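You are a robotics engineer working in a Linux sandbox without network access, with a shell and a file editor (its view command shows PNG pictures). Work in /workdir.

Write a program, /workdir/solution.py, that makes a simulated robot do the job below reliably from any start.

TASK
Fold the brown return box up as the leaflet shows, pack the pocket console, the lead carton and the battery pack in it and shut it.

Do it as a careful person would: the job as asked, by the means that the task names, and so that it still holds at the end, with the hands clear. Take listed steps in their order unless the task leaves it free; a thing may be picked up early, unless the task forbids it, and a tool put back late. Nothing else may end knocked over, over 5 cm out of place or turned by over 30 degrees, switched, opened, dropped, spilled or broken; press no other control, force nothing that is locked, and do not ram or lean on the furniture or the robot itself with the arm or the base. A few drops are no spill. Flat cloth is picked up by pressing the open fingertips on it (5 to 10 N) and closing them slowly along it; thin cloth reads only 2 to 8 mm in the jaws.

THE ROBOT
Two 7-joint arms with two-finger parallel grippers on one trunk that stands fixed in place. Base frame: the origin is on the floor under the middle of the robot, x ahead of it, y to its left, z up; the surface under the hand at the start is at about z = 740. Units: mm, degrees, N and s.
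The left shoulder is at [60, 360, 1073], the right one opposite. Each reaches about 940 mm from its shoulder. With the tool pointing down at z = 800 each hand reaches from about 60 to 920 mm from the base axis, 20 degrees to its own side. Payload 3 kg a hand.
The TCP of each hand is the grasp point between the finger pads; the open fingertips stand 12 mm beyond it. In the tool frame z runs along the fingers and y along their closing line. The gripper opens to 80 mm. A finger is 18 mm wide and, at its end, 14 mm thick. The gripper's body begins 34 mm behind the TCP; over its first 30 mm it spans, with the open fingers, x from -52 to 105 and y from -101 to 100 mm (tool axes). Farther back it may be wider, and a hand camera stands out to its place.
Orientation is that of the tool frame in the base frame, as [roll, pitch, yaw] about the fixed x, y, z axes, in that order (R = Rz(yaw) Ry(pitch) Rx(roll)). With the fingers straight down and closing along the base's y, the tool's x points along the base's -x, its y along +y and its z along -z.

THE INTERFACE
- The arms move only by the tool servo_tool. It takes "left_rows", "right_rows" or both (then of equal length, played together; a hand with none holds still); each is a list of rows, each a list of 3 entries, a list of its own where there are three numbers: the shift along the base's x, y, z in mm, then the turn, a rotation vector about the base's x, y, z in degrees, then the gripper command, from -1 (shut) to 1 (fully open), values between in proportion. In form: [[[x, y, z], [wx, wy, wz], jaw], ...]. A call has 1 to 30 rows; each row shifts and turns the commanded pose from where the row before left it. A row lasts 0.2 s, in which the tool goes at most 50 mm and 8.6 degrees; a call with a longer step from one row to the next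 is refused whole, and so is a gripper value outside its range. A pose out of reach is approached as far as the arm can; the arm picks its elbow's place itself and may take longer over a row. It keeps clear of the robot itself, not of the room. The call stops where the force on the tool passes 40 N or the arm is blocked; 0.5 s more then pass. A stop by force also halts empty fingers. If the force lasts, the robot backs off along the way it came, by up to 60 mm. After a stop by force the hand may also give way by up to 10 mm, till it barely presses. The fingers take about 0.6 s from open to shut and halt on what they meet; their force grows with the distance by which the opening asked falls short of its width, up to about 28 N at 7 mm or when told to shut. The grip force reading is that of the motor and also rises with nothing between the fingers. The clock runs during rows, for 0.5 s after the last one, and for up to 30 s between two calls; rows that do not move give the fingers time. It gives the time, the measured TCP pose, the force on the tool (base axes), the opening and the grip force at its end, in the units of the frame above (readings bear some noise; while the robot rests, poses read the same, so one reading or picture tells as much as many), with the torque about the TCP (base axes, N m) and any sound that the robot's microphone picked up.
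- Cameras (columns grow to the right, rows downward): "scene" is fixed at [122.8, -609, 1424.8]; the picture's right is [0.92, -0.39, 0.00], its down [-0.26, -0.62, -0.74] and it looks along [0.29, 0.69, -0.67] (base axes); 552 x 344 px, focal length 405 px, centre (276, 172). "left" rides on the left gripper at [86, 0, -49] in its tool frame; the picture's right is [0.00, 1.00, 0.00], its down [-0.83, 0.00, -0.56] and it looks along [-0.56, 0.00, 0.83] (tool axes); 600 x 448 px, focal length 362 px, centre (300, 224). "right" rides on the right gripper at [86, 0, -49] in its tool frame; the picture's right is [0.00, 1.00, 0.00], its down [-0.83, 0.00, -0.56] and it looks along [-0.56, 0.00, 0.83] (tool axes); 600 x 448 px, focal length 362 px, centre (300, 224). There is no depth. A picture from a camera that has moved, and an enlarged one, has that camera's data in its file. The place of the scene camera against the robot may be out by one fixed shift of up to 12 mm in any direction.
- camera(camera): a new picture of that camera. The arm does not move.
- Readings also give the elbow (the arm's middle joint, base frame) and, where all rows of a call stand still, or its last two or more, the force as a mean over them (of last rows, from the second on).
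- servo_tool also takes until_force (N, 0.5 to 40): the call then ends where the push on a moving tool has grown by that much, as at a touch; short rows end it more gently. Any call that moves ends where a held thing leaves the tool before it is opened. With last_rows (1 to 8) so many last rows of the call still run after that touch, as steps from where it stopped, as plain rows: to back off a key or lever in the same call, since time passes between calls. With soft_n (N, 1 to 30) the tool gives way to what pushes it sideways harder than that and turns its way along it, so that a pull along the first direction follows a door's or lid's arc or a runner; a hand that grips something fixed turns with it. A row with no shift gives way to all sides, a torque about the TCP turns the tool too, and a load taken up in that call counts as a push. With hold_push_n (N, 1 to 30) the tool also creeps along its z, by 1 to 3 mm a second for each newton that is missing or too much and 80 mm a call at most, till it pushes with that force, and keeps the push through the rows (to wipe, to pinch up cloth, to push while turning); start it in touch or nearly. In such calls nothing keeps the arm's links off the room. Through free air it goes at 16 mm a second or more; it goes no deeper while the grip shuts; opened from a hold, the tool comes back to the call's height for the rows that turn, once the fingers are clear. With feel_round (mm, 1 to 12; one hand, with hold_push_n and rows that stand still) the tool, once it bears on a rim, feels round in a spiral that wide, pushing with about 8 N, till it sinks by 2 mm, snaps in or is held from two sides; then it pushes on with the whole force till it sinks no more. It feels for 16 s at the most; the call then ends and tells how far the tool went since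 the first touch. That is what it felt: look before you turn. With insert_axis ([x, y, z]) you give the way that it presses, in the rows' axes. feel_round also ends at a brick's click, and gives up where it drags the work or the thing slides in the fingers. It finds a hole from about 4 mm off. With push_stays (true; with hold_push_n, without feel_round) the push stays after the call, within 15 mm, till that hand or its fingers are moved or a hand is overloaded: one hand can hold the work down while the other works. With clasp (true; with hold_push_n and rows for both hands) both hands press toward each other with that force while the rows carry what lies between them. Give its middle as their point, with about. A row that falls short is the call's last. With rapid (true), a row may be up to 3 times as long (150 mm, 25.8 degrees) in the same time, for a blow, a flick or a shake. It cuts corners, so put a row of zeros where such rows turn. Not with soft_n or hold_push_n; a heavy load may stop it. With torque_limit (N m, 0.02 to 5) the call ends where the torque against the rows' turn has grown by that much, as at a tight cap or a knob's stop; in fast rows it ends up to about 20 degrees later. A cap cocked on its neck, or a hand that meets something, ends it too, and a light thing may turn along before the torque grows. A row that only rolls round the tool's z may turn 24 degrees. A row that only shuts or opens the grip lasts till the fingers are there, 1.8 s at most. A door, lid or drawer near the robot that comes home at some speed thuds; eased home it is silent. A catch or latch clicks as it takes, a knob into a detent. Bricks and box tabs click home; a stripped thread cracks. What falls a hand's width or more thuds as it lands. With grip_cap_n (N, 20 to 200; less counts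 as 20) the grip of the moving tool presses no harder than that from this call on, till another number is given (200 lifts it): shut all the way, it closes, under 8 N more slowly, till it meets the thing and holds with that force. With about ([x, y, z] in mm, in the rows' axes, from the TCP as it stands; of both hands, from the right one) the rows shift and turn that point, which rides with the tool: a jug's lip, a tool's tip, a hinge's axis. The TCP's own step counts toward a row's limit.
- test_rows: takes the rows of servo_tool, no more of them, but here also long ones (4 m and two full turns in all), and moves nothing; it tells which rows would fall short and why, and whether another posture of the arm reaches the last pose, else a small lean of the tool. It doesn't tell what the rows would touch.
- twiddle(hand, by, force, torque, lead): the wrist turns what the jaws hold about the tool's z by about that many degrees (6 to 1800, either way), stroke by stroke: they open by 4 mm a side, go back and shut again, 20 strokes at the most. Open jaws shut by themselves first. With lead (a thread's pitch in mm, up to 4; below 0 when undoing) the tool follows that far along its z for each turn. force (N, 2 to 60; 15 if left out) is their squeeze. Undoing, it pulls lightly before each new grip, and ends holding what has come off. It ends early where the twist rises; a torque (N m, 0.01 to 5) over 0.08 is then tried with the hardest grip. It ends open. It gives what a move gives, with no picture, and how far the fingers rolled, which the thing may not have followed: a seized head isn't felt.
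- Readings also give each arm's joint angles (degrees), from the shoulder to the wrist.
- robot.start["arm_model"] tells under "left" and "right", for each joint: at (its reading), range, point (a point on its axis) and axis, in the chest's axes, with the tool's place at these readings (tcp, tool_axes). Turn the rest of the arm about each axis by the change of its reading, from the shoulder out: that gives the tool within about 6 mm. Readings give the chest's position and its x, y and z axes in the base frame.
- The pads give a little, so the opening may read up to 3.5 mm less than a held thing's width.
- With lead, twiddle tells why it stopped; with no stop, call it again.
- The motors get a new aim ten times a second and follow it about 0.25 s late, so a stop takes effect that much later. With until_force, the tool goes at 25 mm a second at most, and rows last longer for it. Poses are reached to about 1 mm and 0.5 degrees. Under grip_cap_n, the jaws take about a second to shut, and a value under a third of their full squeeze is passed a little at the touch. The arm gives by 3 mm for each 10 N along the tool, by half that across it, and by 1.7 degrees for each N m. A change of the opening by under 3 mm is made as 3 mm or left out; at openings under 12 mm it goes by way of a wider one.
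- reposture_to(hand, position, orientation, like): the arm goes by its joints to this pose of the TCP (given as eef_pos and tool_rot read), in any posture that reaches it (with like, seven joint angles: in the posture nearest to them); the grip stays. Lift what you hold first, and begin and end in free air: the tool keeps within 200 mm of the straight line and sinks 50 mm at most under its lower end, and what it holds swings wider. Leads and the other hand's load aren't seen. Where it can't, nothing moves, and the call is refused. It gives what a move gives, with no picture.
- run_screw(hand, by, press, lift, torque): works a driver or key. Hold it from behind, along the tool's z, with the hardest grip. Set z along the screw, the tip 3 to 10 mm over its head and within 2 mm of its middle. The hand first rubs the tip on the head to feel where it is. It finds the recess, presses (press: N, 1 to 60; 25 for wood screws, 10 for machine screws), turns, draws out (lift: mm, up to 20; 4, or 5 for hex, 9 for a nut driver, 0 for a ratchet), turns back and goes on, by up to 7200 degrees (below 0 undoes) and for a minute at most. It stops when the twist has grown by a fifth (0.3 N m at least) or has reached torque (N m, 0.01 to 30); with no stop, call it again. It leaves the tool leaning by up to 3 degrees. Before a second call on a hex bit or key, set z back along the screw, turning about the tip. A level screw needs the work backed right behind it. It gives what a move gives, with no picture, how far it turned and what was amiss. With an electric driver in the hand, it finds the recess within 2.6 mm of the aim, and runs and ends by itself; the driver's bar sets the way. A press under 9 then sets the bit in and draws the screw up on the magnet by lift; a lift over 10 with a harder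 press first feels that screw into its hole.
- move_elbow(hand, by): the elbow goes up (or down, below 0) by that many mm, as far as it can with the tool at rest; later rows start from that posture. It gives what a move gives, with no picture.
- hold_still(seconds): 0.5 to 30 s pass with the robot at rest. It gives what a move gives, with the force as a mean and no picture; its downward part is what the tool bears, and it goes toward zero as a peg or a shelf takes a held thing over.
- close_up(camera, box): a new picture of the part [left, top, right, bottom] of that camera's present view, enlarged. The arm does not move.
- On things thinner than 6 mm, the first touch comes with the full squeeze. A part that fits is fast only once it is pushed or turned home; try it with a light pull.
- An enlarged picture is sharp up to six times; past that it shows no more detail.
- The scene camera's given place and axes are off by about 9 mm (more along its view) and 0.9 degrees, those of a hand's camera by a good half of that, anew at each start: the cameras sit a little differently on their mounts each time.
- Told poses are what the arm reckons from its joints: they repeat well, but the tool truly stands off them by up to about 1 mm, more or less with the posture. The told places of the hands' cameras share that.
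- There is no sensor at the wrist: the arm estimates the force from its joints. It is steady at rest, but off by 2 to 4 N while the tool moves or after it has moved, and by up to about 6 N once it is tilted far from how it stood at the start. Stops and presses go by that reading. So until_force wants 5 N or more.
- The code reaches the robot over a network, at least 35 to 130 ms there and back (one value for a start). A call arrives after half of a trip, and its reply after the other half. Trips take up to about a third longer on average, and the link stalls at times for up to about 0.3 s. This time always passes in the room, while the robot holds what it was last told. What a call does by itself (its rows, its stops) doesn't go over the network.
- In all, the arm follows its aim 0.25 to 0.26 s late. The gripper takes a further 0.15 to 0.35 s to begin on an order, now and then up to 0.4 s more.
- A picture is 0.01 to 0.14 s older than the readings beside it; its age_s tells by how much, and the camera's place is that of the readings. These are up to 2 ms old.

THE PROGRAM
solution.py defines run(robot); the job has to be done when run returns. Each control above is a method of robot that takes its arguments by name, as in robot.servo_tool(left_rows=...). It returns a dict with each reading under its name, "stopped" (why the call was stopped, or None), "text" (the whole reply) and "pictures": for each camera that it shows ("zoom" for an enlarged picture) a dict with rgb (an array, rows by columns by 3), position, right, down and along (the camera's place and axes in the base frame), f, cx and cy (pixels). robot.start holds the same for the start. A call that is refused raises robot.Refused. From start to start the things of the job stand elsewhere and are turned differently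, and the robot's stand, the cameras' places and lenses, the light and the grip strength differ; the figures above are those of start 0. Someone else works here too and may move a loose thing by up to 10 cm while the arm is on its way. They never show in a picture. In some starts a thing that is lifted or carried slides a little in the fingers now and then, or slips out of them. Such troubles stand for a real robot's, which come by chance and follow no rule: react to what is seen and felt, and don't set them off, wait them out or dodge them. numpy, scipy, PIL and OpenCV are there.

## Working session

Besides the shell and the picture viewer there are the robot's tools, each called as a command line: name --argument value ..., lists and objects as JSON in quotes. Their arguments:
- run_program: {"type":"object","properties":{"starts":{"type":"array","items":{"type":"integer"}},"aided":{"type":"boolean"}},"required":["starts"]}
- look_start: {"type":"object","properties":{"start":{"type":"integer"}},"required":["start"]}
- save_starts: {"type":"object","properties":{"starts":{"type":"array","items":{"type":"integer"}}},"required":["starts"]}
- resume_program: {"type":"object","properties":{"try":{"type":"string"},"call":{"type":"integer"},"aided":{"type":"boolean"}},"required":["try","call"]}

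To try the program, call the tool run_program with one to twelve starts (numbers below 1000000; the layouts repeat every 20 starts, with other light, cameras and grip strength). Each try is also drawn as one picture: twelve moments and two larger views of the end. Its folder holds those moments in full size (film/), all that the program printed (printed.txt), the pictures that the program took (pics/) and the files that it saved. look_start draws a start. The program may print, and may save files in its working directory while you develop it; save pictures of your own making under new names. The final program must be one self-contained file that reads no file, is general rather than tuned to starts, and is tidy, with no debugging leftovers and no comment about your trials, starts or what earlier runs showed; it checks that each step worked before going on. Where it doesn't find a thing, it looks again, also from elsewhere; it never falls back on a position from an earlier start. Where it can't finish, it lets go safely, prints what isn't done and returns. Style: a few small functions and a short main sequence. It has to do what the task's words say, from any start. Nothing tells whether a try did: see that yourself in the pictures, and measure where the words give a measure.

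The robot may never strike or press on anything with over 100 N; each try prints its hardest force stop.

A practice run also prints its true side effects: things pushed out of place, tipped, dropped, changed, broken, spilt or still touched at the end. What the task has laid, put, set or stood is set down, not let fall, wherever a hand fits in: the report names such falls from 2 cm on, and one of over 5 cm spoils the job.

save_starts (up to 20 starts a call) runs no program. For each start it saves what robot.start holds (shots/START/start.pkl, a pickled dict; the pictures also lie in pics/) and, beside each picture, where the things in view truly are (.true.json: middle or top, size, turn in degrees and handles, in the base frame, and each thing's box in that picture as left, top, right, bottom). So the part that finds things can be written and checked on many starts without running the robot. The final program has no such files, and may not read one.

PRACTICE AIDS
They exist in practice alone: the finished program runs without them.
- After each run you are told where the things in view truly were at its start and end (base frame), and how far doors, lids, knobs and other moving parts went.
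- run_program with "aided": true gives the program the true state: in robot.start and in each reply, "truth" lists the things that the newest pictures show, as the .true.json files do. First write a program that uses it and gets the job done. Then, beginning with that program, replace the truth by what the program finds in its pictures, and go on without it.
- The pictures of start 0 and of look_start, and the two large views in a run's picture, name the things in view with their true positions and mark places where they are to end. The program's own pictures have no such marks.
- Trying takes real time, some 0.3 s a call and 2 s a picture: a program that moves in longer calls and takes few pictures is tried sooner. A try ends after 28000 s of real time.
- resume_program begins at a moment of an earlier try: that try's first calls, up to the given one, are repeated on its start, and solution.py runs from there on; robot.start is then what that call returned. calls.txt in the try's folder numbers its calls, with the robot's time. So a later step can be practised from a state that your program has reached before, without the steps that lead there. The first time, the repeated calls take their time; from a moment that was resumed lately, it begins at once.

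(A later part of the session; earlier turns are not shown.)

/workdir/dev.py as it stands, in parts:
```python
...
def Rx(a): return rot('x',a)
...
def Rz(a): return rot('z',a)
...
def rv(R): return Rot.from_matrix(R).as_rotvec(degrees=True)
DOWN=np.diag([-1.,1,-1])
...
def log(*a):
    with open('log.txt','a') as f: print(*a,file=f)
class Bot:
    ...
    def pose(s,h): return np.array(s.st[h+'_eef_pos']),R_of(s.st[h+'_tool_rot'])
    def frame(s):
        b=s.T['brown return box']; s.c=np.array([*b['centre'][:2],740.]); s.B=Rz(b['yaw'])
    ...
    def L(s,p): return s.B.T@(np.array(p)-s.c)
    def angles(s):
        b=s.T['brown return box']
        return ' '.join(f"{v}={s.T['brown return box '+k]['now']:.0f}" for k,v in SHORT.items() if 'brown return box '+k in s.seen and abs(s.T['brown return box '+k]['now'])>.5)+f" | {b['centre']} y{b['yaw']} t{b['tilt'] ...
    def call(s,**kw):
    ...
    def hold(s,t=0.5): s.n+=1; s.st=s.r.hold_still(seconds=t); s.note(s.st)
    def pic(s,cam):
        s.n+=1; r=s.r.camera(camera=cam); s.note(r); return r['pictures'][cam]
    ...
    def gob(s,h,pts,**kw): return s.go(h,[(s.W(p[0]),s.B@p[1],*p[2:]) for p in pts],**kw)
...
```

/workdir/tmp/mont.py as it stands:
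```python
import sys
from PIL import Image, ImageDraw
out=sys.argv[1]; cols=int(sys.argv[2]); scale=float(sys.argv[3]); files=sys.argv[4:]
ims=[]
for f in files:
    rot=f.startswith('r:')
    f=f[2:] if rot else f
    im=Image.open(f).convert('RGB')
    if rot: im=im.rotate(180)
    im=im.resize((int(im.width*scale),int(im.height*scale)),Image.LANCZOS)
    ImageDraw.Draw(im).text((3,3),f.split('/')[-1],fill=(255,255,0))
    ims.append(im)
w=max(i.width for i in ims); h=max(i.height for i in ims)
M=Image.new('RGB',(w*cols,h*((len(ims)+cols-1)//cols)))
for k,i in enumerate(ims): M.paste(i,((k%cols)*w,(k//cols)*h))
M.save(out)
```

run_program --starts '[18]' --aided true

```text
start 18: the program ran to its end; ended at 75 s after 40 calls; force stops 0; side effects: parcel is still touched; picture: runs/006_start18/film.png
truly, at the start (base frame, mm): brown return box middle [536.0, 205.0, 741.0], turned 4.0 degrees; pocket console middle [670.0, -245.0, 757.0], turned 60.0 degrees; brown return box inside top [536.0, 207.0, 743.0], turned 4.0 degrees; lead carton middle [594.0, -196.0, 758.0], turned 53.0 degrees; battery pack middle [523.0, -150.0, 756.0], turned 63.0 degrees; brown return box back wall middle [528.0, 307.0, 741.0], turned to -0.0 degrees (shut 90.0, open 0.0); brown return box right side middle [658.0, 214.0, 741.0], turned to 0.0 degrees (shut 90.0, open 0.0); order board middle [603.0, -202.0, 744.0], turned 57.0 degrees; brown return box front wall middle [543.0, 103.0, 741.0], turned to -0.0 degrees (shut 90.0, open 0.0); brown return box left side middle [414.0, 196.0, 741.0], turned to -0.0 degrees (shut 90.0, open 0.0); brown return box wall top middle [546.0, 74.0, 741.0], turned to -0.0 degrees (shut 90.0, open 0.0); brown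 return box right back ear middle [650.0, 316.0, 741.0], turned to 0.0 degrees (shut 90.0, open 0.0); brown return box right front ear middle [665.0, 112.0, 741.0], turned to -0.0 degrees (shut 90.0, open 0.0); brown return box left back ear middle [407.0, 298.0, 741.0], turned to 0.0 degrees (shut 90.0, open 0.0); brown return box inner wall middle [548.0, 46.0, 741.0], turned to -0.0 degrees (shut 90.0, open 0.0); brown return box left front ear middle [422.0, 94.0, 741.0], turned to -0.0 degrees (shut 90.0, open 0.0)
truly, at the end (base frame, mm): brown return box middle [536.0, 205.0, 741.0], turned 4.0 degrees; brown return box inside top [536.0, 207.0, 743.0], turned 4.0 degrees; brown return box back wall middle [529.0, 307.0, 741.0], turned to 0.0 degrees (shut 90.0, open 0.0); brown return box right side middle [658.0, 213.0, 742.0], turned to 0.4 degrees (shut 90.0, open 0.0); brown return box right front ear middle [664.0, 111.0, 742.0], turned to 0.0 degrees (shut 90.0, open 0.0); brown return box left back ear middle [407.0, 298.0, 742.0], turned to 0.0 degrees (shut 90.0, open 0.0); brown return box left side middle [414.0, 197.0, 742.0], turned to 0.0 degrees (shut 90.0, open 0.0); brown return box front wall middle [543.0, 103.0, 742.0], turned to 0.0 degrees (shut 90.0, open 0.0); brown return box lid middle [523.0, 404.0, 741.0], turned to -0.0 degrees (shut 90.0, open 0.0); brown return box right back ear middle [651.0, 315.0, 742.0], turned to 0.0 degrees (shut 90.0, open 0.0); brown return box wall top middle [545.0, 74.0, 742.0], turned to -0.0 degrees (shut 90.0, open 0.0); brown return box inner wall middle [546.0, 46.0, 742.0], turned to -0.0 degrees (shut 90.0, open 0.0); brown return box left lid wing middle [411.0, 400.0, 742.0], turned to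 0.0 degrees (shut 90.0, open 0.0); brown return box left front ear middle [421.0, 95.0, 742.0], turned to 0.0 degrees (shut 90.0, open 0.0); brown return box lid flap middle [516.0, 496.0, 741.0], turned to 0.0 degrees (shut 90.0, open 0.0); box leaflet middle [941.0, 171.0, 873.0], turned -108.0 degrees
truly, parts that move: brown return box back wall turns from 90 (shut) to 0 (open) degrees: -0 at the start, -0 to -0 on the way, 0 at the end; brown return box right side turns from 90 (shut) to 0 (open) degrees: 0 at the start, 0 to 0.4 on the way, 0.4 at the end; brown return box front wall turns from 90 (shut) to 0 (open) degrees: -0 at the start, -0 to -0 on the way, 0 at the end; brown return box left side turns from 90 (shut) to 0 (open) degrees: -0 at the start, -0 to -0 on the way, 0 at the end; brown return box wall top turns from 90 (shut) to 0 (open) degrees: -0 at the start, -0 to -0 on the way, -0 at the end; brown return box right back ear turns from 90 (shut) to 0 (open) degrees: 0 at the start, 0 to 0 on the way, 0 at the end; brown return box right front ear turns from 90 (shut) to 0 (open) degrees: -0 at the start, -0 to -0 on the way, 0 at the end; brown return box left back ear turns from 90 (shut) to 0 (open) degrees: 0 at the start, 0 to 0 on the way, 0 at the end
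```

```bash
cd /workdir; cat > l <<'EOF'
#!/bin/bash
d=$(ls -d /workdir/runs/* | tail -1); echo $d; cut -c1-${1:-220} $d/log.txt
EOF
cat > pm <<'EOF'
#!/bin/bash
# montage of the last N pictures of the newest run
d=$(ls -d /workdir/runs/* | tail -1); python3 /workdir/tmp/mont.py /workdir/tmp/m.png ${2:-2} ${3:-1} $(ls $d/pics/*.png | tail -${1:-4})
EOF
chmod +x l pm; ./l; ./pm 4
```

```text
/workdir/runs/006_start18
#1 start t=0.0 l:[ 15.3   9.3 305.8] F[0. 0. 0.] o80.0 r:[  70.9 -436.4  324.7] F[0. 0. 0.] o80.0  | [536.0, 205.0, 741.0] y4.0 t0
  TXT stopped in row 7 (left hand): the force on the tool changed by as much as was asked; the commanded pose now lies on the row's line, as far along as the tool got
#3 touch t=7.0 l:[-20.6  59.9  18. ] F[-0.2  0.5  3.5] o0.0  | [536.0, 205.0, 741.0] y4.0 t0
#4 press t=8.2 l:[-19.8  59.5  17.6] F[-4.1 -0.  19.2] o0.0  | [537.0, 205.0, 741.0] y4.0 t0
[3.3, 27.5, 2.8, 135.9, 75.3, 34.7, 29.3]
tool y [1. 0. 0.]
#5 above [156.  -40.2 149.4] F [ 0.8 -0.4 -0.3]  | [537.0, 205.0, 741.0] y4.0 t0
#6 low [155.5 -38.8   7.9] F [ 0.7 -1.1 -1.1]  | [537.0, 205.0, 741.0] y4.0 t0
[33.2, 84.1, 7.8, 32.2, 23.7, 51.2, 105.8]
  TXT stopped in row 7 (right hand): the force on the tool changed by as much as was asked; the commanded pose now lies on the row's line, as far along as the tool got
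#7 touch [154.6 -38.8   0.3] F [-0.3  0.7  2.6]  | [537.0, 205.0, 741.0] y4.0 t0
#9 up [156.4 -40.4   0.5] F [-1.3  1.3  0.9]  | [537.0, 205.0, 741.0] y4.0 t0
#10 in150 [151.3 -40.4   0.3] F [ 0.7 -0.2 -0.4]  | [537.0, 205.0, 741.0] y4.0 t0
#11 in148 [149.9 -40.3   0.5] F [ 0.7 -0.5  0. ]  | [537.0, 205.0, 741.0] y4.0 t0
#12 in147 [147.8 -40.7   0.7] F [ 1.5 -0.1 -1.2]  | [537.0, 205.0, 741.0] y4.0 t0
#13 in146 [146.4 -40.7   0.6] F [ 1.3 -0.2 -0.8]  | [535.0, 205.0, 741.0] y4.0 t0
#14 in145 [146.5 -40.8   0.5] F [ 1.3 -0.3 -0.8]  | [535.0, 205.0, 741.0] y4.0 t0
#15 arc4 [146.4 -40.6   4.1] F [ 1.5  0.1 -0.5]  | [535.0, 205.0, 741.0] y4.0 t0
#16 arc8 [146. -41.   7.] F [ 1.6  0.3 -1.4]  | [535.0, 205.0, 741.0] y4.0 t0
#17 arc14 [144.6 -40.2  12. ] F [ 1.4 -0.5 -0.4]  | [535.0, 205.0, 741.0] y4.0 t0
#18 arc20 [143.3 -40.8  17.8] F [ 0.8 -0.8 -1.3]  | [535.0, 205.0, 741.0] y4.0 t0
#19 arc30 [139.9 -40.3  24.7] F [ 0.8 -0.9 -1.2]  | [535.0, 205.0, 741.0] y4.0 t0
#20 arc40 [134.8 -41.5  31.5] F [ 1.5 -0.1 -0.5]  | [535.0, 205.0, 741.0] y4.0 t0
#22 push60 [124.5 -40.4  36.1] F [ 1.2 -1.1 -1. ]  | [535.0, 205.0, 741.0] y4.0 t0
#23    back [159.8 -40.7  35.4] F [-0.7 -0.1  0.3]  | [535.0, 205.0, 741.0] y4.0 t0
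#24 push75 [111.3 -41.4  35.4] F [ 1.5 -0.3 -0.2]  | [535.0, 205.0, 741.0] y4.0 t0
#25    back [145.7 -42.   35. ] F [-0.3 -0.2  0.5]  | [535.0, 205.0, 741.0] y4.0 t0
#26 push90 [ 98.9 -42.1  35.9] F [ 0.3 -0.6 -1.4]  | [535.0, 205.0, 741.0] y4.0 t0
#27    back [132.6 -41.4  36.1] F [-0.1 -1.8 -0.2]  | [535.0, 205.0, 741.0] y4.0 t0
#28    5s [132.6 -41.7  35.8] F [-0.  -1.9 -0.2]  | [535.0, 205.0, 741.0] y4.0 t0
#29 push105 [ 88.9 -42.2  35.4] F [ 0.6  0.4 -1.1]  | [535.0, 205.0, 741.0] y4.0 t0
#30    back [123.4 -42.2  35.1] F [-0.4 -0.2 -0.4]  | [536.0, 205.0, 741.0] y4.0 t0
#31 push120 [ 77.7 -42.6  35.7] F [ 1.9 -0.3  0.4]  | [536.0, 205.0, 741.0] y4.0 t0
#32    back [112.1 -42.4  35.4] F [ 0.2 -0.3 -0.1]  | [536.0, 205.0, 741.0] y4.0 t0
#33 push135 [ 69.5 -43.1  29.6] F [ 1.2 -1.4 -1.6]  | [536.0, 205.0, 741.0] y4.0 t0
#34    back [104.3 -43.1  28.3] F [-0.3 -1.5  0.7]  | [536.0, 205.0, 741.0] y4.0 t0
#35 push150 [ 63.5 -43.6  19.9] F [ 1.8 -0.9 -0.4]  | [536.0, 205.0, 741.0] y4.0 t0
#36    back [ 98.1 -43.7  19.9] F [-0.1  0.1  0.7]  | [536.0, 205.0, 741.0] y4.0 t0
#37    5s [ 98.3 -43.8  20.4] F [-0.2  0.2  0.8]  | [536.0, 205.0, 741.0] y4.0 t0
130.12639474868774
```

```bash
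cd /workdir; cat > solution.py <<'EOF'
import sys; sys.path.insert(0,'/workdir')
from dev import *
def run(robot):
    b=Bot(robot); b.frame(); b.pic('scene'); b.show('start')
    def TP(tip,R,off): return (np.array(tip,float)-R@np.array(off,float),R)
    def raw(t,h='left'): log(t,b.pose(h)[0]-b.cmd[h][0],rv(b.pose(h)[1]@b.cmd[h][1].T),np.array(b.st[h+'_force']))
    for k in range(8):
        b.call(left_rows=[[[10*(-1)**k,0,0],[0,0,0],1]]*3); raw('x')
    for k in range(3):
        b.call(left_rows=[[[0,0,0],[0,0,0],1]]*3); raw('0')
    for k in range(8):
        b.call(left_rows=[[[0,.5,0],[0,0,0],1]]); raw('y.5')
    b.hold(2); raw('hold')
    b.cmd['left']=b.pose('left')
    RL=Rx(-35)@Rz(90)@DOWN; oL=(-9,0,12)
    b.gob('left',[(*TP((-20,60,150),RL,oL),-1),TP((-20,60,10),RL,oL)])
    b.gob('left',[TP((-20,60,-3),RL,oL)],mm=2,until_force=6); b.show('touch',['left'])
    b.call(left_rows=[[[0,0,-2.5],[0,0,0],-1]]*3); b.show('press',['left']); log(b.st['left_joint angles'])
    RR=Rx(30)@Rz(-90)@DOWN; oR=(-9,-14,12)
    V=-40
    def go(u,z,**kw): b.gob('right',[(*TP((u,V,z),RR,oR),-1)],**kw)
    def show(t):
        p,R=b.pose('right'); log(f'#{b.n}',t,b.L(p+R@np.array(oR)),'F',b.B.T@b.st['right_force'],'L',b.L(b.pose('left')[0]),b.B.T@b.st['left_force'],b.angles())
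    go(156,150); show('above'); go(156,8); show('low');log(b.st['right_joint angles'])
    go(156,-4,mm=2,until_force=5); show('touch'); p,R=b.pose('right'); z0=b.L(p+R@np.array(oR))[2]
    b.pic('scene')
    go(156,z0+.3); show('up')
    for u in (150,148,146,144,142):
        go(u,z0+.3,mm=2); show(f'in{u}')
    def arc(a,r): return 96.5+r*np.cos(np.radians(a))-6,z0+.3+r*np.sin(np.radians(a))
    for a in (4,8,14,20,30,40):
        go(*arc(a,51.5),mm=2); show(f'arc{a}')
    b.pic('right')
    if b.T['brown return box right side']['now']<10: return
    for a in (60,75,90,105,120,135,150):
        h=min(35,40*np.sin(np.radians(a)))
        u=96.5+(51.5*np.cos(np.radians(a)) if a<90 else h/np.tan(np.radians(a)))+1.5/np.sin(np.radians(a))
        go(u,h+1.5,mm=4); show(f'push{a}')
        go(u+35,h+1.5,mm=6); show(f'   back')
        if a in (90,150): b.hold(5); show('   5s')
    b.pic('scene');b.pic('right');b.pic('left')
    log(time.time()-b.t0)
EOF
```

```text
(no output)
```

run_program --starts '[5]' --aided true

```text
start 5: the program ran to its end; ended at 54 s after 41 calls; force stops 0; side effects: parcel is still touched; picture: runs/007_start5/film.png
truly, at the start (base frame, mm): brown return box middle [469.0, 63.0, 741.0], turned -12.0 degrees; pocket console middle [431.0, -269.0, 757.0], turned -72.0 degrees; brown return box inside top [469.0, 65.0, 743.0], turned -12.0 degrees; lead carton middle [518.0, -245.0, 758.0], turned -79.0 degrees; battery pack middle [600.0, -223.0, 756.0], turned -69.0 degrees; order board middle [508.0, -248.0, 744.0], turned -75.0 degrees; brown return box front wall middle [448.0, -37.0, 741.0], turned to -0.0 degrees (shut 90.0, open 0.0); brown return box back wall middle [491.0, 163.0, 741.0],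 turned to -0.0 degrees (shut 90.0, open 0.0); brown return box right side middle [589.0, 38.0, 741.0], turned to 0.0 degrees (shut 90.0, open 0.0); brown return box wall top middle [442.0, -65.0, 741.0], turned to -0.0 degrees (shut 90.0, open 0.0); brown return box left side middle [350.0, 89.0, 741.0], turned to 0.0 degrees (shut 90.0, open 0.0); brown return box right front ear middle [567.0, -62.0, 741.0], turned to -0.0 degrees (shut 90.0, open 0.0); brown return box right back ear middle [610.0, 137.0, 741.0], turned to 0.0 degrees (shut 90.0, open 0.0); brown return box inner wall middle [436.0, -93.0, 741.0], turned to -0.0 degrees (shut 90.0, open 0.0); brown return box left front ear middle [328.0, -11.0, 741.0], turned to -0.0 degrees (shut 90.0, open 0.0); brown return box left back ear middle [371.0, 188.0, 741.0], turned to 0.0 degrees (shut 90.0, open 0.0)
truly, at the end (base frame, mm): brown return box middle [466.0, 65.0, 741.0], turned -13.0 degrees; pocket console middle [431.0, -269.0, 757.0], turned -72.0 degrees; brown return box inside top [467.0, 66.0, 743.0], turned -13.0 degrees; lead carton middle [518.0, -245.0, 758.0], turned -79.0 degrees; battery pack middle [600.0, -223.0, 756.0], turned -69.0 degrees; brown return box back wall middle [489.0, 165.0, 741.0], turned to 0.0 degrees (shut 90.0, open 0.0); brown return box right side middle [585.0, 38.0, 742.0], turned to 1.1 degrees (shut 90.0, open 0.0); brown return box right front ear middle [563.0, -62.0, 742.0], turned to 0.0 degrees (shut 90.0, open 0.0); brown return box left back ear middle [370.0, 191.0, 742.0], turned to 0.0 degrees (shut 90.0, open 0.0); brown return box left side middle [347.0, 92.0, 742.0], turned to 0.0 degrees (shut 90.0, open 0.0); brown return box lid middle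 [510.0, 259.0, 741.0], turned to -0.0 degrees (shut 90.0, open 0.0); brown return box right back ear middle [608.0, 137.0, 742.0], turned to 0.0 degrees (shut 90.0, open 0.0); brown return box front wall middle [444.0, -35.0, 742.0], turned to 0.0 degrees (shut 90.0, open 0.0); brown return box left lid wing middle [402.0, 287.0, 742.0], turned to 0.0 degrees (shut 90.0, open 0.0); brown return box wall top middle [437.0, -63.0, 742.0], turned to -0.0 degrees (shut 90.0, open 0.0); brown return box left front ear middle [325.0, -8.0, 742.0], turned to 0.0 degrees (shut 90.0, open 0.0)
truly, parts that move: brown return box front wall turns from 90 (shut) to 0 (open) degrees: -0 at the start, -0 to -0 on the way, 0 at the end; brown return box back wall turns from 90 (shut) to 0 (open) degrees: -0 at the start, -0 to -0 on the way, 0 at the end; brown return box right side turns from 90 (shut) to 0 (open) degrees: 0 at the start, 0 to 1.1 on the way, 1.1 at the end; brown return box wall top turns from 90 (shut) to 0 (open) degrees: -0 at the start, -0 to -0 on the way, -0 at the end; brown return box left side turns from 90 (shut) to 0 (open) degrees: 0 at the start, 0 to 0 on the way, 0 at the end; brown return box right front ear turns from 90 (shut) to 0 (open) degrees: -0 at the start, -0 to -0 on the way, 0 at the end; brown return box right back ear turns from 90 (shut) to 0 (open) degrees: 0 at the start, 0 to 0 on the way, 0 at the end; brown return box inner wall turns from 90 (shut) to 0 (open) degrees: -0 at the start, -0 to -0 on the way, -0 at the end
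```

```bash
cd /workdir; ./l; ./pm 4
```

```text
/workdir/runs/007_start5
#1 start t=0.0 l:[ 13.3  -1.2 267.4] F[ 0.  -0.2  0. ] o80.1 r:[  36.3 -354.   242.7] F[ 0.  -0.1  0. ] o80.1  | [469.0, 63.0, 741.0] y-12.0 t0
x [ 0.3 -0.6  0. ] [-0.   0.1  0. ] [-0.3  0.8  0.6]
x [ 0.4 -0.3  0.1] [ 0.  -0.1 -0. ] [ 1.1 -0.8  1. ]
x [ 0.2  0.4 -0.2] [-0.   0.1  0.1] [-0.8 -0.1  0.1]
x [ 0.5 -0.1  0. ] [ 0.  -0.1 -0. ] [1.  0.5 0.1]
x [ 0.5 -0.3  0. ] [0. 0. 0.] [-0.4  0.  -0.7]
x [ 0.2 -0.1 -0.4] [ 0.  -0.1 -0. ] [1.6 0.2 0.1]
x [ 0.4  0.  -0.4] [0. 0. 0.] [-0.1  0.1 -0.7]
x [ 0.1 -0.6 -0.2] [ 0.  -0.1 -0. ] [ 0.5 -0.2 -0.3]
0 [ 0.3 -0.6 -0.2] [0. 0. 0.] [ 0.5 -0.4 -0.4]
0 [ 0.3 -0.6 -0.2] [0. 0. 0.] [ 0.4 -0.3 -0.3]
0 [ 0.3 -0.6 -0.2] [0. 0. 0.] [ 0.5 -0.4 -0.4]
y.5 [-0.2 -0.4  0. ] [0. 0. 0.] [ 0.4 -0.3  0. ]
y.5 [-0.2 -0.9 -0.1] [0. 0. 0.] [ 0.4 -0.2 -0.1]
y.5 [ 0.6 -0.6 -0.3] [0. 0. 0.] [ 0.2 -0.2 -0.7]
y.5 [ 0.  -0.4 -0.2] [ 0.  -0.   0.1] [ 0.2 -0.3 -0.2]
y.5 [ 0.  -1.  -0.3] [0. 0. 0.] [ 0.3 -0.4 -0.4]
y.5 [ 0.2  0.  -0.2] [ 0.  -0.   0.1] [ 0.1 -0.5 -0.2]
y.5 [ 0.2 -0.5 -0.2] [0. 0. 0.] [-0.1 -0.3 -0.3]
y.5 [ 0.2 -1.  -0.2] [0. 0. 0.] [-0.1 -0.4 -0.2]
hold [ 0.2 -1.  -0.2] [0. 0. 0.] [ 0.1 -0.6 -0.4]
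  TXT stopped in row 6 (left hand): the force on the tool changed by as much as was asked; the commanded pose now lies on the row's line, as far along as the tool got
#23 touch t=30.2 l:[-19.5  60.1  18.1] F[-0.5  0.8  0.8] o0.0  | [469.0, 63.0, 741.0] y-12.0 t0
#24 press t=31.6 l:[-19.5  60.   17.7] F[-6.4  0.7 20.7] o0.0  | [469.0, 63.0, 741.0] y-12.0 t0
[17.1, 27.7, 7.6, 135.9, 75.6, 31.7, 30.5]
#25 above [155.  -40.3 150.3] F [-0.1  1.1  3. ] L [-19.2  60.   17.7] [-5.8  0.2 21.1]  | [470.0, 63.0, 741.0] y-12.0 t0
#26 low [155.9 -40.4   8.7] F [-0.1  0.3  2.3] L [-19.1  59.9  17.7] [-5.3  0.5 20.3]  | [470.0, 63.0, 741.0] y-12.0 t0
[14.4, 46.0, 18.6, 106.8, 46.5, 14.2, 83.3]
  TXT stopped in row 6 (right hand): the force on the tool changed by as much as was asked; the commanded pose now lies on the row's line, as far along as the tool got
#27 touch [155.7 -40.6  -0.5] F [-3.3 -1.6  7.9] L [-18.8  60.2  18. ] [-1.2  0.8  1.8]  | [470.0, 63.0, 741.0] y-12.0 t0
#29 up [156.3 -40.   -0.1] F [-0.5  1.6  4.1] L [-18.8  60.2  18. ] [-1.   0.8  1.7]  | [470.0, 63.0, 741.0] y-12.0 t0
#30 in150 [150.4 -40.3  -0.2] F [-0.7  0.9  3.5] L [-18.9  60.2  18. ] [-1.1  0.8  1.6]  | [470.0, 63.0, 741.0] y-12.0 t0
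#31 in148 [148.2 -40.3  -0.3] F [0.8 0.4 3. ] L [-18.9  60.2  18. ] [-1.   0.8  1.9]  | [470.0, 63.0, 741.0] y-12.0 t0
#32 in146 [146.2 -39.4  -0.3] F [0.5 0.1 2.1] L [-19.   60.2  18. ] [-1.4  0.7  1.6]  | [470.0, 63.0, 742.0] y-12.0 t0
#33 in144 [144.2 -40.1  -0.3] F [1.  0.8 2.9] L [-19.   60.3  18. ] [-1.6  1.   1.5]  | [468.0, 64.0, 741.0] y-13.0 t0
#34 in142 [142.6 -40.1   0.1] F [ 2.6 -0.5  2.8] L [-19.   60.3  18. ] [-1.9  1.3  2.5]  | [467.0, 65.0, 742.0] y-13.0 t0
#35 arc4 [142.1 -39.5   3.5] F [1.7 1.1 3.2] L [-18.9  60.3  18. ] [-1.3  1.   1.4] sR=1 | [466.0, 65.0, 741.0] y-13.0 t0
#36 arc8 [141.5 -40.2   6.9] F [1.5 1.5 1.6] L [-18.9  60.2  18. ] [-0.9  0.6  1. ] sR=1 | [466.0, 65.0, 741.0] y-13.0 t0
#37 arc14 [140.8 -39.7  12. ] F [2.1 1.6 3.3] L [-18.9  60.2  18. ] [-1.3  1.   1.6] sR=1 | [466.0, 65.0, 741.0] y-13.0 t0
#38 arc20 [139.1 -40.3  17. ] F [-0.2  1.6  2.1] L [-18.9  60.2  18. ] [-1.8  0.6  1.9] sR=1 | [466.0, 65.0, 741.0] y-13.0 t0
#39 arc30 [135.5 -39.9  25.8] F [ 0.4 -0.1  1.9] L [-18.9  60.2  18. ] [-1.9  0.8  2.4] sR=1 | [466.0, 65.0, 741.0] y-13.0 t0
#40 arc40 [130.4 -39.7  32.6] F [1.  1.6 2.7] L [-19.   60.2  18. ] [-1.9  1.   2.4] sR=1 | [466.0, 65.0, 741.0] y-13.0 t0
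```

```bash
cd /workdir; cat > solution.py <<'EOF'
import sys; sys.path.insert(0,'/workdir')
from dev import *
def run(robot):
    b=Bot(robot); b.frame(); b.pic('scene'); b.show('start')
    def TP(tip,R,off): return (np.array(tip,float)-R@np.array(off,float),R)
    b.call(left_rows=[[[0,0,-2.5],[0,0,0],-1]]*3); b.show('press',['left'])
    RR=Rx(30)@Rz(-90)@DOWN; oR=(-9,-14,12)
    V=-40
    def go(u,z,**kw): b.gob('right',[(*TP((u,V,z),RR,oR),-1)],**kw)
    def show(t):
        p,R=b.pose('right'); log(f'#{b.n}',t,b.L(p+R@np.array(oR)),'F',b.B.T@b.st['right_force'],'L',b.L(b.pose('left')[0]),b.B.T@b.st['left_force'],b.angles())
    z0=-.2
    go(156,z0+.3); show('up')
    for u in (148,146,144,142):
        go(u,z0+.3,mm=2); show(f'in{u}')
    def arc(a,r): return 96.5+r*np.cos(np.radians(a))-6,z0+.3+r*np.sin(np.radians(a))
    for a in (4,8,14,20,30,40):
        go(*arc(a,51.5),mm=2); show(f'arc{a}')
    b.pic('right')
    if b.T['brown return box right side']['now']<10: return
    for a in (60,75,90,105,120,135,150):
        h=min(35,40*np.sin(np.radians(a)))
        u=96.5+(51.5*np.cos(np.radians(a)) if a<90 else h/np.tan(np.radians(a)))+1.5/np.sin(np.radians(a))
        go(u,h+1.5,mm=4); show(f'push{a}')
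        go(u+35,h+1.5,mm=6); show(f'   back')
        if a in (90,150): b.hold(5); show('   5s')
    b.pic('scene');b.pic('right');b.pic('left')
    log(time.time()-b.t0)
EOF
```

```text
(no output)
```

resume_program --try "runs/007_start5" --call 28 --aided true

```text
start 5: the program ran to its end; ended at 55 s after 14 calls; force stops 0; side effects: parcel is still touched; picture: runs/008_start5/film.png
truly, at the start (base frame, mm): brown return box middle [469.0, 63.0, 741.0], turned -12.0 degrees; pocket console middle [431.0, -269.0, 757.0], turned -72.0 degrees; brown return box inside top [469.0, 65.0, 743.0], turned -12.0 degrees; lead carton middle [518.0, -245.0, 758.0], turned -79.0 degrees; battery pack middle [600.0, -223.0, 756.0], turned -69.0 degrees; order board middle [508.0, -248.0, 744.0], turned -75.0 degrees; brown return box front wall middle [448.0, -37.0, 741.0], turned to -0.0 degrees (shut 90.0, open 0.0); brown return box back wall middle [491.0, 163.0, 741.0], turned to -0.0 degrees (shut 90.0, open 0.0); brown return box right side middle [589.0, 38.0, 741.0], turned to 0.0 degrees (shut 90.0, open 0.0); brown return box wall top middle [442.0, -65.0, 741.0], turned to -0.0 degrees (shut 90.0, open 0.0); brown return box left side middle [350.0, 89.0, 741.0], turned to 0.0 degrees (shut 90.0, open 0.0); brown return box right front ear middle [567.0, -62.0, 741.0], turned to -0.0 degrees (shut 90.0, open 0.0); brown return box right back ear middle [610.0, 137.0, 741.0], turned to 0.0 degrees (shut 90.0, open 0.0); brown return box inner wall middle [436.0, -93.0, 741.0], turned to -0.0 degrees (shut 90.0, open 0.0); brown return box left front ear middle [328.0, -11.0, 741.0], turned to -0.0 degrees (shut 90.0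, open 0.0); brown return box left back ear middle [371.0, 188.0, 741.0], turned to 0.0 degrees (shut 90.0, open 0.0)
truly, at the end (base frame, mm): brown return box middle [470.0, 63.0, 741.0], turned -13.0 degrees; pocket console middle [431.0, -269.0, 757.0], turned -72.0 degrees; brown return box inside top [470.0, 65.0, 743.0], turned -13.0 degrees; lead carton middle [518.0, -245.0, 758.0], turned -79.0 degrees; battery pack middle [600.0, -223.0, 756.0], turned -69.0 degrees; brown return box back wall middle [492.0, 163.0, 741.0], turned to 0.0 degrees (shut 90.0, open 0.0); brown return box right side middle [589.0, 37.0, 744.0], turned to 6.4 degrees (shut 90.0, open 0.0); brown return box right front ear middle [566.0, -63.0, 744.0], turned to 0.0 degrees (shut 90.0, open 0.0); brown return box left back ear middle [373.0, 189.0, 742.0], turned to 0.0 degrees (shut 90.0, open 0.0); brown return box left side middle [351.0, 90.0, 742.0], turned to 0.0 degrees (shut 90.0, open 0.0); brown return box lid middle [513.0, 258.0, 742.0], turned to -0.0 degrees (shut 90.0, open 0.0); brown return box right back ear middle [611.0, 136.0, 744.0], turned to 0.0 degrees (shut 90.0, open 0.0); brown return box front wall middle [448.0, -37.0, 742.0], turned to 0.0 degrees (shut 90.0, open 0.0); brown return box left lid wing middle [405.0, 285.0, 742.0], turned to 0.0 degrees (shut 90.0, open 0.0); brown return box wall top middle [441.0, -65.0, 742.0], turned to -0.0 degrees (shut 90.0, open 0.0); brown return box left front ear middle [328.0, -10.0, 742.0], turned to 0.0 degrees (shut 90.0, open 0.0)
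truly, parts that move: brown return box front wall turns from 90 (shut) to 0 (open) degrees: -0 at the start, -0 to -0 on the way, 0 at the end; brown return box back wall turns from 90 (shut) to 0 (open) degrees: -0 at the start, -0 to -0 on the way, 0 at the end; brown return box right side turns from 90 (shut) to 0 (open) degrees: 0 at the start, 0 to 19.5 on the way, 6.4 at the end; brown return box wall top turns from 90 (shut) to 0 (open) degrees: -0 at the start, -0 to -0 on the way, -0 at the end; brown return box left side turns from 90 (shut) to 0 (open) degrees: 0 at the start, 0 to 0 on the way, 0 at the end; brown return box right front ear turns from 90 (shut) to 0 (open) degrees: -0 at the start, -0 to -0 on the way, 0 at the end; brown return box right back ear turns from 90 (shut) to 0 (open) degrees: 0 at the start, 0 to 0 on the way, 0 at the end; brown return box inner wall turns from 90 (shut) to 0 (open) degrees: -0 at the start, -0 to -0 on the way, -0 at the end
```

```bash
cd /workdir; ./l; ./pm 4
```

```text
/workdir/runs/008_start5
#1 start t=39.9 l:[-19.9  59.8  18.4] F[-1.1  1.   1.5] o0.0 r:[168.8 -39.   14.7] F[-0.4  1.5  2.8] o0.0  | [470.0, 63.0, 741.0] y-12.0 t0
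#2 press t=41.4 l:[-19.9  59.8  18. ] F[-7.3  0.4 23.4] o0.0  | [470.0, 63.0, 741.0] y-12.0 t0
#3 up [155.5 -39.3  -0.2] F [0.8 0.3 3.3] L [-19.8  59.8  18. ] [-6.9  0.5 23.5]  | [470.0, 63.0, 741.0] y-12.0 t0
#4 in148 [148.1 -39.7  -0.3] F [0.1 0.  2.1] L [-19.7  59.8  18. ] [-7.1  0.6 24. ]  | [470.0, 63.0, 741.0] y-12.0 t0
#5 in146 [145.9 -40.1  -0.1] F [0.5 1.4 2.9] L [-19.6  59.8  18. ] [-6.6  0.6 23.5]  | [470.0, 63.0, 741.0] y-12.0 t0
#6 in144 [145.6 -40.5   0.4] F [4.6 0.7 1.7] L [-19.5  59.9  18. ] [-6.4  0.5 23.1] sR=1 | [470.0, 63.0, 741.0] y-12.0 t0
#7 in142 [145.1 -40.8   0.8] F [ 6.8 -0.4  1.5] L [-19.5  59.8  18. ] [-6.4  0.9 23.6] sR=1 | [470.0, 63.0, 741.0] y-12.0 t0
#8 arc4 [144.7 -40.9   4. ] F [ 5.7 -0.8  0.4] L [-19.5  59.7  18. ] [-6.6  0.2 23.5] sR=5 | [470.0, 63.0, 741.0] y-12.0 t0
#9 arc8 [144.2 -40.9   7.4] F [6.9 1.3 1.8] L [-19.5  59.7  18. ] [-6.7  0.3 23.5] sR=9 | [470.0, 63.0, 741.0] y-12.0 t0
#10 arc14 [143.  -41.2  11.9] F [ 6.1  1.2 -0.2] L [-19.5  59.7  18. ] [-6.6  0.2 23.5] sR=14 | [470.0, 63.0, 741.0] y-12.0 t0
#11 arc20 [141.6 -41.3  16.8] F [ 4.4 -0.5  0.7] L [-19.5  59.7  18. ] [-6.8  0.5 23.5] sR=20 | [470.0, 63.0, 741.0] y-13.0 t0
#12 arc30 [134.8 -39.7  25.6] F [-0.9  1.7  1.1] L [-19.5  59.7  18. ] [-5.8  0.3 22.4] sR=6 | [470.0, 63.0, 741.0] y-13.0 t0
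#13 arc40 [129.8 -39.9  33. ] F [-0.4  0.2  4. ] L [-19.5  59.8  18. ] [-5.8  0.4 22.9] sR=6 | [470.0, 63.0, 741.0] y-13.0 t0
```

```bash
cd /workdir; tail -3 runs/008_start5/calls.txt; cat > solution.py <<'EOF'
import sys; sys.path.insert(0,'/workdir')
from dev import *
def run(robot):
    b=Bot(robot); b.frame(); b.pic('scene'); b.show('start')
    def TP(tip,R,off): return (np.array(tip,float)-R@np.array(off,float),R)
    RR=Rx(30)@Rz(-90)@DOWN; oR=(-9,-14,12)
    V=-30
    def go(u,z,**kw): b.gob('right',[(*TP((u,V,z),RR,oR),-1)],**kw)
    def show(t):
        b.hold(.5)
        p,R=b.pose('right'); log(f'#{b.n}',t,b.L(p+R@np.array(oR)),'F',b.B.T@b.st['right_force'],b.B.T@b.st['left_force'],b.T['brown return box right side']['now'],b.angles())
    go(158,33); go(158,1,mm=5); show('low')
    def arc(a,r): return 96.5+r*np.cos(np.radians(a)),-4.5+r*np.sin(np.radians(a))
    b.gob('right',[(*TP((arc(a,48)[0],V,arc(a,48)[1]),RR,oR),-1) for a in (7,10,15,20,25,30,35,40)],mm=2); show('40')
    for a in (45,60,75,90,105,120,135,150):
        h=min(32,38*np.sin(np.radians(a)))
        u=96.5+(51.5*np.cos(np.radians(a))+1.5*np.sin(np.radians(a)) if a<90 else h/np.tan(np.radians(a))+1.5/np.sin(np.radians(a)))
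        go(u,h+1.5,mm=4); show(f'push{a}')
        go(u+(20 if a<50 else 35),h+1.5 if a>70 else 18,mm=6); show(f'   back')
        if a in (90,150): b.hold(10); show('   10s')
    b.pic('scene');b.pic('right');b.pic('left')
    log(time.time()-b.t0)
EOF
```

```text
40 52.7 s servo_tool
41 54.4 s servo_tool
42 54.5 s camera
```

resume_program --try "runs/008_start5" --call 42 --aided true

```text
start 5: the program ran to its end; ended at 145 s after 45 calls; force stops 0; side effects: parcel is still touched; picture: runs/009_start5/film.png
truly, at the start (base frame, mm): brown return box middle [469.0, 63.0, 741.0], turned -12.0 degrees; pocket console middle [431.0, -269.0, 757.0], turned -72.0 degrees; brown return box inside top [469.0, 65.0, 743.0], turned -12.0 degrees; lead carton middle [518.0, -245.0, 758.0], turned -79.0 degrees; battery pack middle [600.0, -223.0, 756.0], turned -69.0 degrees; order board middle [508.0, -248.0, 744.0], turned -75.0 degrees; brown return box front wall middle [448.0, -37.0, 741.0], turned to -0.0 degrees (shut 90.0, open 0.0); brown return box back wall middle [491.0, 163.0, 741.0], turned to -0.0 degrees (shut 90.0, open 0.0); brown return box right side middle [589.0, 38.0, 741.0], turned to 0.0 degrees (shut 90.0, open 0.0); brown return box wall top middle [442.0, -65.0, 741.0], turned to -0.0 degrees (shut 90.0, open 0.0); brown return box left side middle [350.0, 89.0, 741.0], turned to 0.0 degrees (shut 90.0, open 0.0); brown return box right front ear middle [567.0, -62.0, 741.0], turned to -0.0 degrees (shut 90.0, open 0.0); brown return box right back ear middle [610.0, 137.0, 741.0], turned to 0.0 degrees (shut 90.0, open 0.0); brown return box inner wall middle [436.0, -93.0, 741.0], turned to -0.0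 degrees (shut 90.0, open 0.0); brown return box left front ear middle [328.0, -11.0, 741.0], turned to -0.0 degrees (shut 90.0, open 0.0); brown return box left back ear middle [371.0, 188.0, 741.0], turned to 0.0 degrees (shut 90.0, open 0.0)
truly, at the end (base frame, mm): brown return box middle [471.0, 63.0, 741.0], turned -13.0 degrees; pocket console middle [431.0, -269.0, 757.0], turned -72.0 degrees; brown return box inside top [471.0, 65.0, 743.0], turned -13.0 degrees; lead carton middle [518.0, -245.0, 758.0], turned -79.0 degrees; brown return box right side middle [589.0, 36.0, 749.0], turned to 17.3 degrees (shut 90.0, open 0.0); brown return box back wall middle [494.0, 163.0, 741.0], turned to 0.0 degrees (shut 90.0, open 0.0); brown return box left back ear middle [375.0, 189.0, 742.0], turned to 0.0 degrees (shut 90.0, open 0.0); brown return box left side middle [352.0, 90.0, 742.0], turned to 0.0 degrees (shut 90.0, open 0.0); brown return box right back ear middle [611.0, 135.0, 749.0], turned to 0.0 degrees (shut 90.0, open 0.0); brown return box lid middle [516.0, 257.0, 741.0], turned to -0.0 degrees (shut 90.0, open 0.0); brown return box front wall middle [448.0, -37.0, 742.0], turned to -0.0 degrees (shut 90.0, open 0.0); brown return box wall top middle [441.0, -65.0, 742.0], turned to -0.0 degrees (shut 90.0, open 0.0); brown return box left lid wing middle [408.0, 285.0, 741.0], turned to 0.0 degrees (shut 90.0, open 0.0); brown return box inner wall middle [435.0, -93.0, 742.0], turned to 0.0 degrees (shut 90.0, open 0.0); brown return box left front ear middle [329.0, -10.0, 742.0], turned to -0.0 degrees (shut 90.0, open 0.0); brown return box right lid wing middle [625.0, 235.0, 742.0], turned to -0.0 degrees (shut 90.0, open 0.0)
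truly, parts that move: brown return box front wall turns from 90 (shut) to 0 (open) degrees: -0 at the start, -0 to -0 on the way, -0 at the end; brown return box back wall turns from 90 (shut) to 0 (open) degrees: -0 at the start, -0 to -0 on the way, 0 at the end; brown return box right side turns from 90 (shut) to 0 (open) degrees: 0 at the start, 0 to 38.4 on the way, 17.3 at the end; brown return box wall top turns from 90 (shut) to 0 (open) degrees: -0 at the start, -0 to -0 on the way, -0 at the end; brown return box left side turns from 90 (shut) to 0 (open) degrees: 0 at the start, 0 to 0 on the way, 0 at the end; brown return box right front ear turns from 90 (shut) to 0 (open) degrees: -0 at the start, -0 to -0 on the way, -0 at the end; brown return box right back ear turns from 90 (shut) to 0 (open) degrees: 0 at the start, 0 to 0 on the way, 0 at the end; brown return box inner wall turns from 90 (shut) to 0 (open) degrees: -0 at the start, -0 to -0 on the way, 0 at the end
```

```bash
cd /workdir; ./l; ./pm 3 3
```

```text
/workdir/runs/009_start5
#1 start t=54.5 l:[-20.4  59.4  17.9] F[-5.9  0.1 23.1] o0.0 r:[144.7 -35.6  47.9] F[-0.2 -0.   3.9] o0.0 sR=6 | [470.0, 63.0, 741.0] y-13.0 t0
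#4 low [157.3 -30.1   0.9] F [-0.6  0.7  3.5] [-5.3  0.3 22.9] 6.4 sR=6 | [470.0, 63.0, 741.0] y-13.0 t0
#6 40 [135.8 -31.   25.6] F [ 4.4  0.7 -0.5] [-5.3  0.3 23.2] 36.7 sR=37 | [470.0, 63.0, 741.0] y-13.0 t0
#8 push45 [135.4 -30.7  27.3] F [ 2.6  0.4 -1.2] [-5.2  0.2 23. ] 38.2 sR=38 | [470.0, 63.0, 741.0] y-13.0 t0
#10    back [154.5 -29.8  17.6] F [ 0.3 -0.2  1.3] [-4.8  0.2 22.7] 17.3 sR=17 | [470.0, 63.0, 741.0] y-13.0 t0
#12 push60 [123.6 -29.5  32.6] F [1.7 2.  1.8] [-4.3  0.  22.4] 17.3 sR=17 | [470.0, 63.0, 741.0] y-13.0 t0
#14    back [159.4 -29.7  17.2] F [0.  0.8 1.9] [-4.1  0.4 22.6] 17.3 sR=17 | [470.0, 63.0, 741.0] y-13.0 t0
#16 push75 [112.8 -29.9  32.8] F [1.5 0.2 2.7] [-4.   0.1 22.3] 17.3 sR=17 | [470.0, 63.0, 741.0] y-13.0 t0
#18    back [147.2 -29.9  32.9] F [0.1 0.9 2.6] [-3.7  0.4 22.1] 17.3 sR=17 | [470.0, 63.0, 741.0] y-13.0 t0
#20 push90 [ 99.5 -30.1  33.1] F [0.4 1.8 2.9] [-3.3  0.1 22.1] 17.3 sR=17 | [471.0, 63.0, 741.0] y-13.0 t0
#22    back [134.8 -30.   33.3] F [0.5 2.  2.6] [-3.3  0.1 22.1] 17.3 sR=17 | [471.0, 63.0, 741.0] y-13.0 t0
#24    10s [134.8 -30.   33.2] F [0.2 1.9 2.7] [-3.   0.1 21.7] 17.3 sR=17 | [471.0, 63.0, 741.0] y-13.0 t0
#26 push105 [ 90.5 -30.6  32.8] F [0.5 0.9 2.6] [-2.8  0.2 21.9] 17.3 sR=17 | [471.0, 63.0, 741.0] y-13.0 t0
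#28    back [125.  -30.   33.2] F [-1.1  0.7  1.9] [-2.9  0.1 21.8] 17.3 sR=17 | [471.0, 63.0, 741.0] y-13.0 t0
#30 push120 [ 81.8 -30.5  32.7] F [0.3 1.4 2.7] [-2.8 -0.1 21.7] 17.3 sR=17 | [471.0, 63.0, 741.0] y-13.0 t0
#32    back [116.4 -30.5  32.4] F [ 0.  -1.5  2. ] [-2.8  0.1 21.8] 17.3 sR=17 | [471.0, 63.0, 741.0] y-13.0 t0
#34 push135 [ 73.5 -29.9  27.4] F [0.8 1.8 1.3] [-2.6  0.1 21.7] 17.3 sR=17 | [471.0, 63.0, 741.0] y-13.0 t0
#36    back [108.7 -29.8  27. ] F [0.8 0.7 1.1] [-2.5  0.  21.7] 17.3 sR=17 | [471.0, 63.0, 741.0] y-13.0 t0
#38 push150 [ 68.1 -30.   19.7] F [-0.7  0.8  2.1] [-2.2  0.1 21.6] 17.3 sR=17 | [471.0, 63.0, 741.0] y-13.0 t0
#40    back [103.4 -30.3  19.7] F [-0.1  1.4  2.9] [-2.3  0.3 21.7] 17.3 sR=17 | [471.0, 63.0, 741.0] y-13.0 t0
#42    10s [103.5 -30.3  19.7] F [-0.1  1.3  3. ] [-2.2  0.2 21.4] 17.3 sR=17 | [471.0, 63.0, 741.0] y-13.0 t0
143.57507729530334
```

```bash
cd /workdir; cat > solution.py <<'EOF'
import sys; sys.path.insert(0,'/workdir')
from dev import *
def run(robot):
    b=Bot(robot); b.frame(); b.pic('scene'); b.show('start')
    def TP(tip,R,off): return (np.array(tip,float)-R@np.array(off,float),R)
    RR=Rx(30)@Rz(-90)@DOWN; oR=(-9,-14,12)
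    V=-30
    def go(pts,**kw): b.gob('right',[(*TP((u,V,z),RR,oR),-1) for u,z in pts],**kw)
    def ang(): return b.T['brown return box right side']['now']
    def show(t):
        p,R=b.pose('right'); log(f'#{b.n}',t,b.L(p+R@np.array(oR)),'F',b.B.T@b.st['right_force'],b.B.T@b.st['left_force'],ang(),b.angles())
    def tip(a,gap=0):
        s,c=np.sin(np.radians(a)),np.cos(np.radians(a))
        if a<=90: return 96.5+51.5*c+1.5*s+gap, max(1,1.5+51.5*s-1.5*c-10)
        return 96.5+41.5*c+(1.5+gap)*s,1.5+41.5*s-(1.5+gap)*c
    go([(160,20),tip(17,6)]); 
    for a in (60,90,110,130,145,160,170):
        a0=ang()
        go([tip(x) for x in np.arange(a0,a,8)]+[tip(a)],mm=6); show(f'push{a}')
        lo=max(10,a*.5-10)
        go([tip(x) for x in np.arange(a,lo,-8)]+[tip(lo,5)],mm=8); show('   back')
        if a in (90,170): b.hold(10); show('   10s')
    b.pic('scene');b.pic('right');b.pic('left')
    log(time.time()-b.t0)
EOF
```

```text
(no output)
```

resume_program --try "runs/009_start5" --call 52 --aided true

```text
start 5: the program ran to its end; ended at 142 s after 21 calls; force stops 0; side effects: parcel is still touched; picture: runs/010_start5/film.png
truly, at the start (base frame, mm): brown return box middle [469.0, 63.0, 741.0], turned -12.0 degrees; pocket console middle [431.0, -269.0, 757.0], turned -72.0 degrees; brown return box inside top [469.0, 65.0, 743.0], turned -12.0 degrees; lead carton middle [518.0, -245.0, 758.0], turned -79.0 degrees; battery pack middle [600.0, -223.0, 756.0], turned -69.0 degrees; order board middle [508.0, -248.0, 744.0], turned -75.0 degrees; brown return box front wall middle [448.0, -37.0, 741.0], turned to -0.0 degrees (shut 90.0, open 0.0); brown return box back wall middle [491.0, 163.0, 741.0], turned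 to -0.0 degrees (shut 90.0, open 0.0); brown return box right side middle [589.0, 38.0, 741.0], turned to 0.0 degrees (shut 90.0, open 0.0); brown return box wall top middle [442.0, -65.0, 741.0], turned to -0.0 degrees (shut 90.0, open 0.0); brown return box left side middle [350.0, 89.0, 741.0], turned to 0.0 degrees (shut 90.0, open 0.0); brown return box right front ear middle [567.0, -62.0, 741.0], turned to -0.0 degrees (shut 90.0, open 0.0); brown return box right back ear middle [610.0, 137.0, 741.0], turned to 0.0 degrees (shut 90.0, open 0.0); brown return box inner wall middle [436.0, -93.0, 741.0], turned to -0.0 degrees (shut 90.0, open 0.0); brown return box left front ear middle [328.0, -11.0, 741.0], turned to -0.0 degrees (shut 90.0, open 0.0); brown return box left back ear middle [371.0, 188.0, 741.0], turned to 0.0 degrees (shut 90.0, open 0.0)
truly, at the end (base frame, mm): brown return box middle [471.0, 63.0, 741.0], turned -14.0 degrees; pocket console middle [431.0, -269.0, 757.0], turned -72.0 degrees; brown return box inside top [471.0, 64.0, 743.0], turned -14.0 degrees; lead carton middle [518.0, -245.0, 758.0], turned -79.0 degrees; brown return box right side middle [568.0, 39.0, 767.0], turned to 81.0 degrees (shut 90.0, open 0.0); brown return box back wall middle [495.0, 162.0, 741.0], turned to 0.0 degrees (shut 90.0, open 0.0); brown return box left back ear middle [376.0, 190.0, 742.0], turned to 0.0 degrees (shut 90.0, open 0.0); brown return box left side middle [352.0, 91.0, 742.0], turned to 0.0 degrees (shut 90.0, open 0.0); brown return box right back ear middle [606.0, 131.0, 764.0], turned to -31.4 degrees (shut 90.0, open 0.0); brown return box lid middle [517.0, 257.0, 742.0], turned to -0.0 degrees (shut 90.0, open 0.0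); brown return box front wall middle [447.0, -37.0, 742.0], turned to -0.0 degrees (shut 90.0, open 0.0); brown return box left lid wing middle [410.0, 286.0, 742.0], turned to 0.0 degrees (shut 90.0, open 0.0); brown return box wall top middle [440.0, -65.0, 742.0], turned to -0.0 degrees (shut 90.0, open 0.0); brown return box left front ear middle [328.0, -8.0, 742.0], turned to -0.0 degrees (shut 90.0, open 0.0); brown return box inner wall middle [433.0, -92.0, 742.0], turned to -0.0 degrees (shut 90.0, open 0.0); brown return box right lid wing middle [626.0, 233.0, 742.0], turned to 0.0 degrees (shut 90.0, open 0.0)
truly, parts that move: brown return box front wall turns from 90 (shut) to 0 (open) degrees: -0 at the start, -0 to -0 on the way, -0 at the end; brown return box back wall turns from 90 (shut) to 0 (open) degrees: -0 at the start, -0 to -0 on the way, 0 at the end; brown return box right side turns from 90 (shut) to 0 (open) degrees: 0 at the start, 0 to 141.2 on the way, 81 at the end; brown return box wall top turns from 90 (shut) to 0 (open) degrees: -0 at the start, -0 to -0 on the way, -0 at the end; brown return box left side turns from 90 (shut) to 0 (open) degrees: 0 at the start, 0 to 0 on the way, 0 at the end; brown return box right front ear turns from 90 (shut) to 0 (open) degrees: -0 at the start, -12.8 to -0 on the way, -0.9 at the end; brown return box right back ear turns from 90 (shut) to 0 (open) degrees: 0 at the start, -64.3 to 0 on the way, -31.4 at the end; brown return box inner wall turns from 90 (shut) to 0 (open) degrees: -0 at the start, -0 to -0 on the way, -0 at the end
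```

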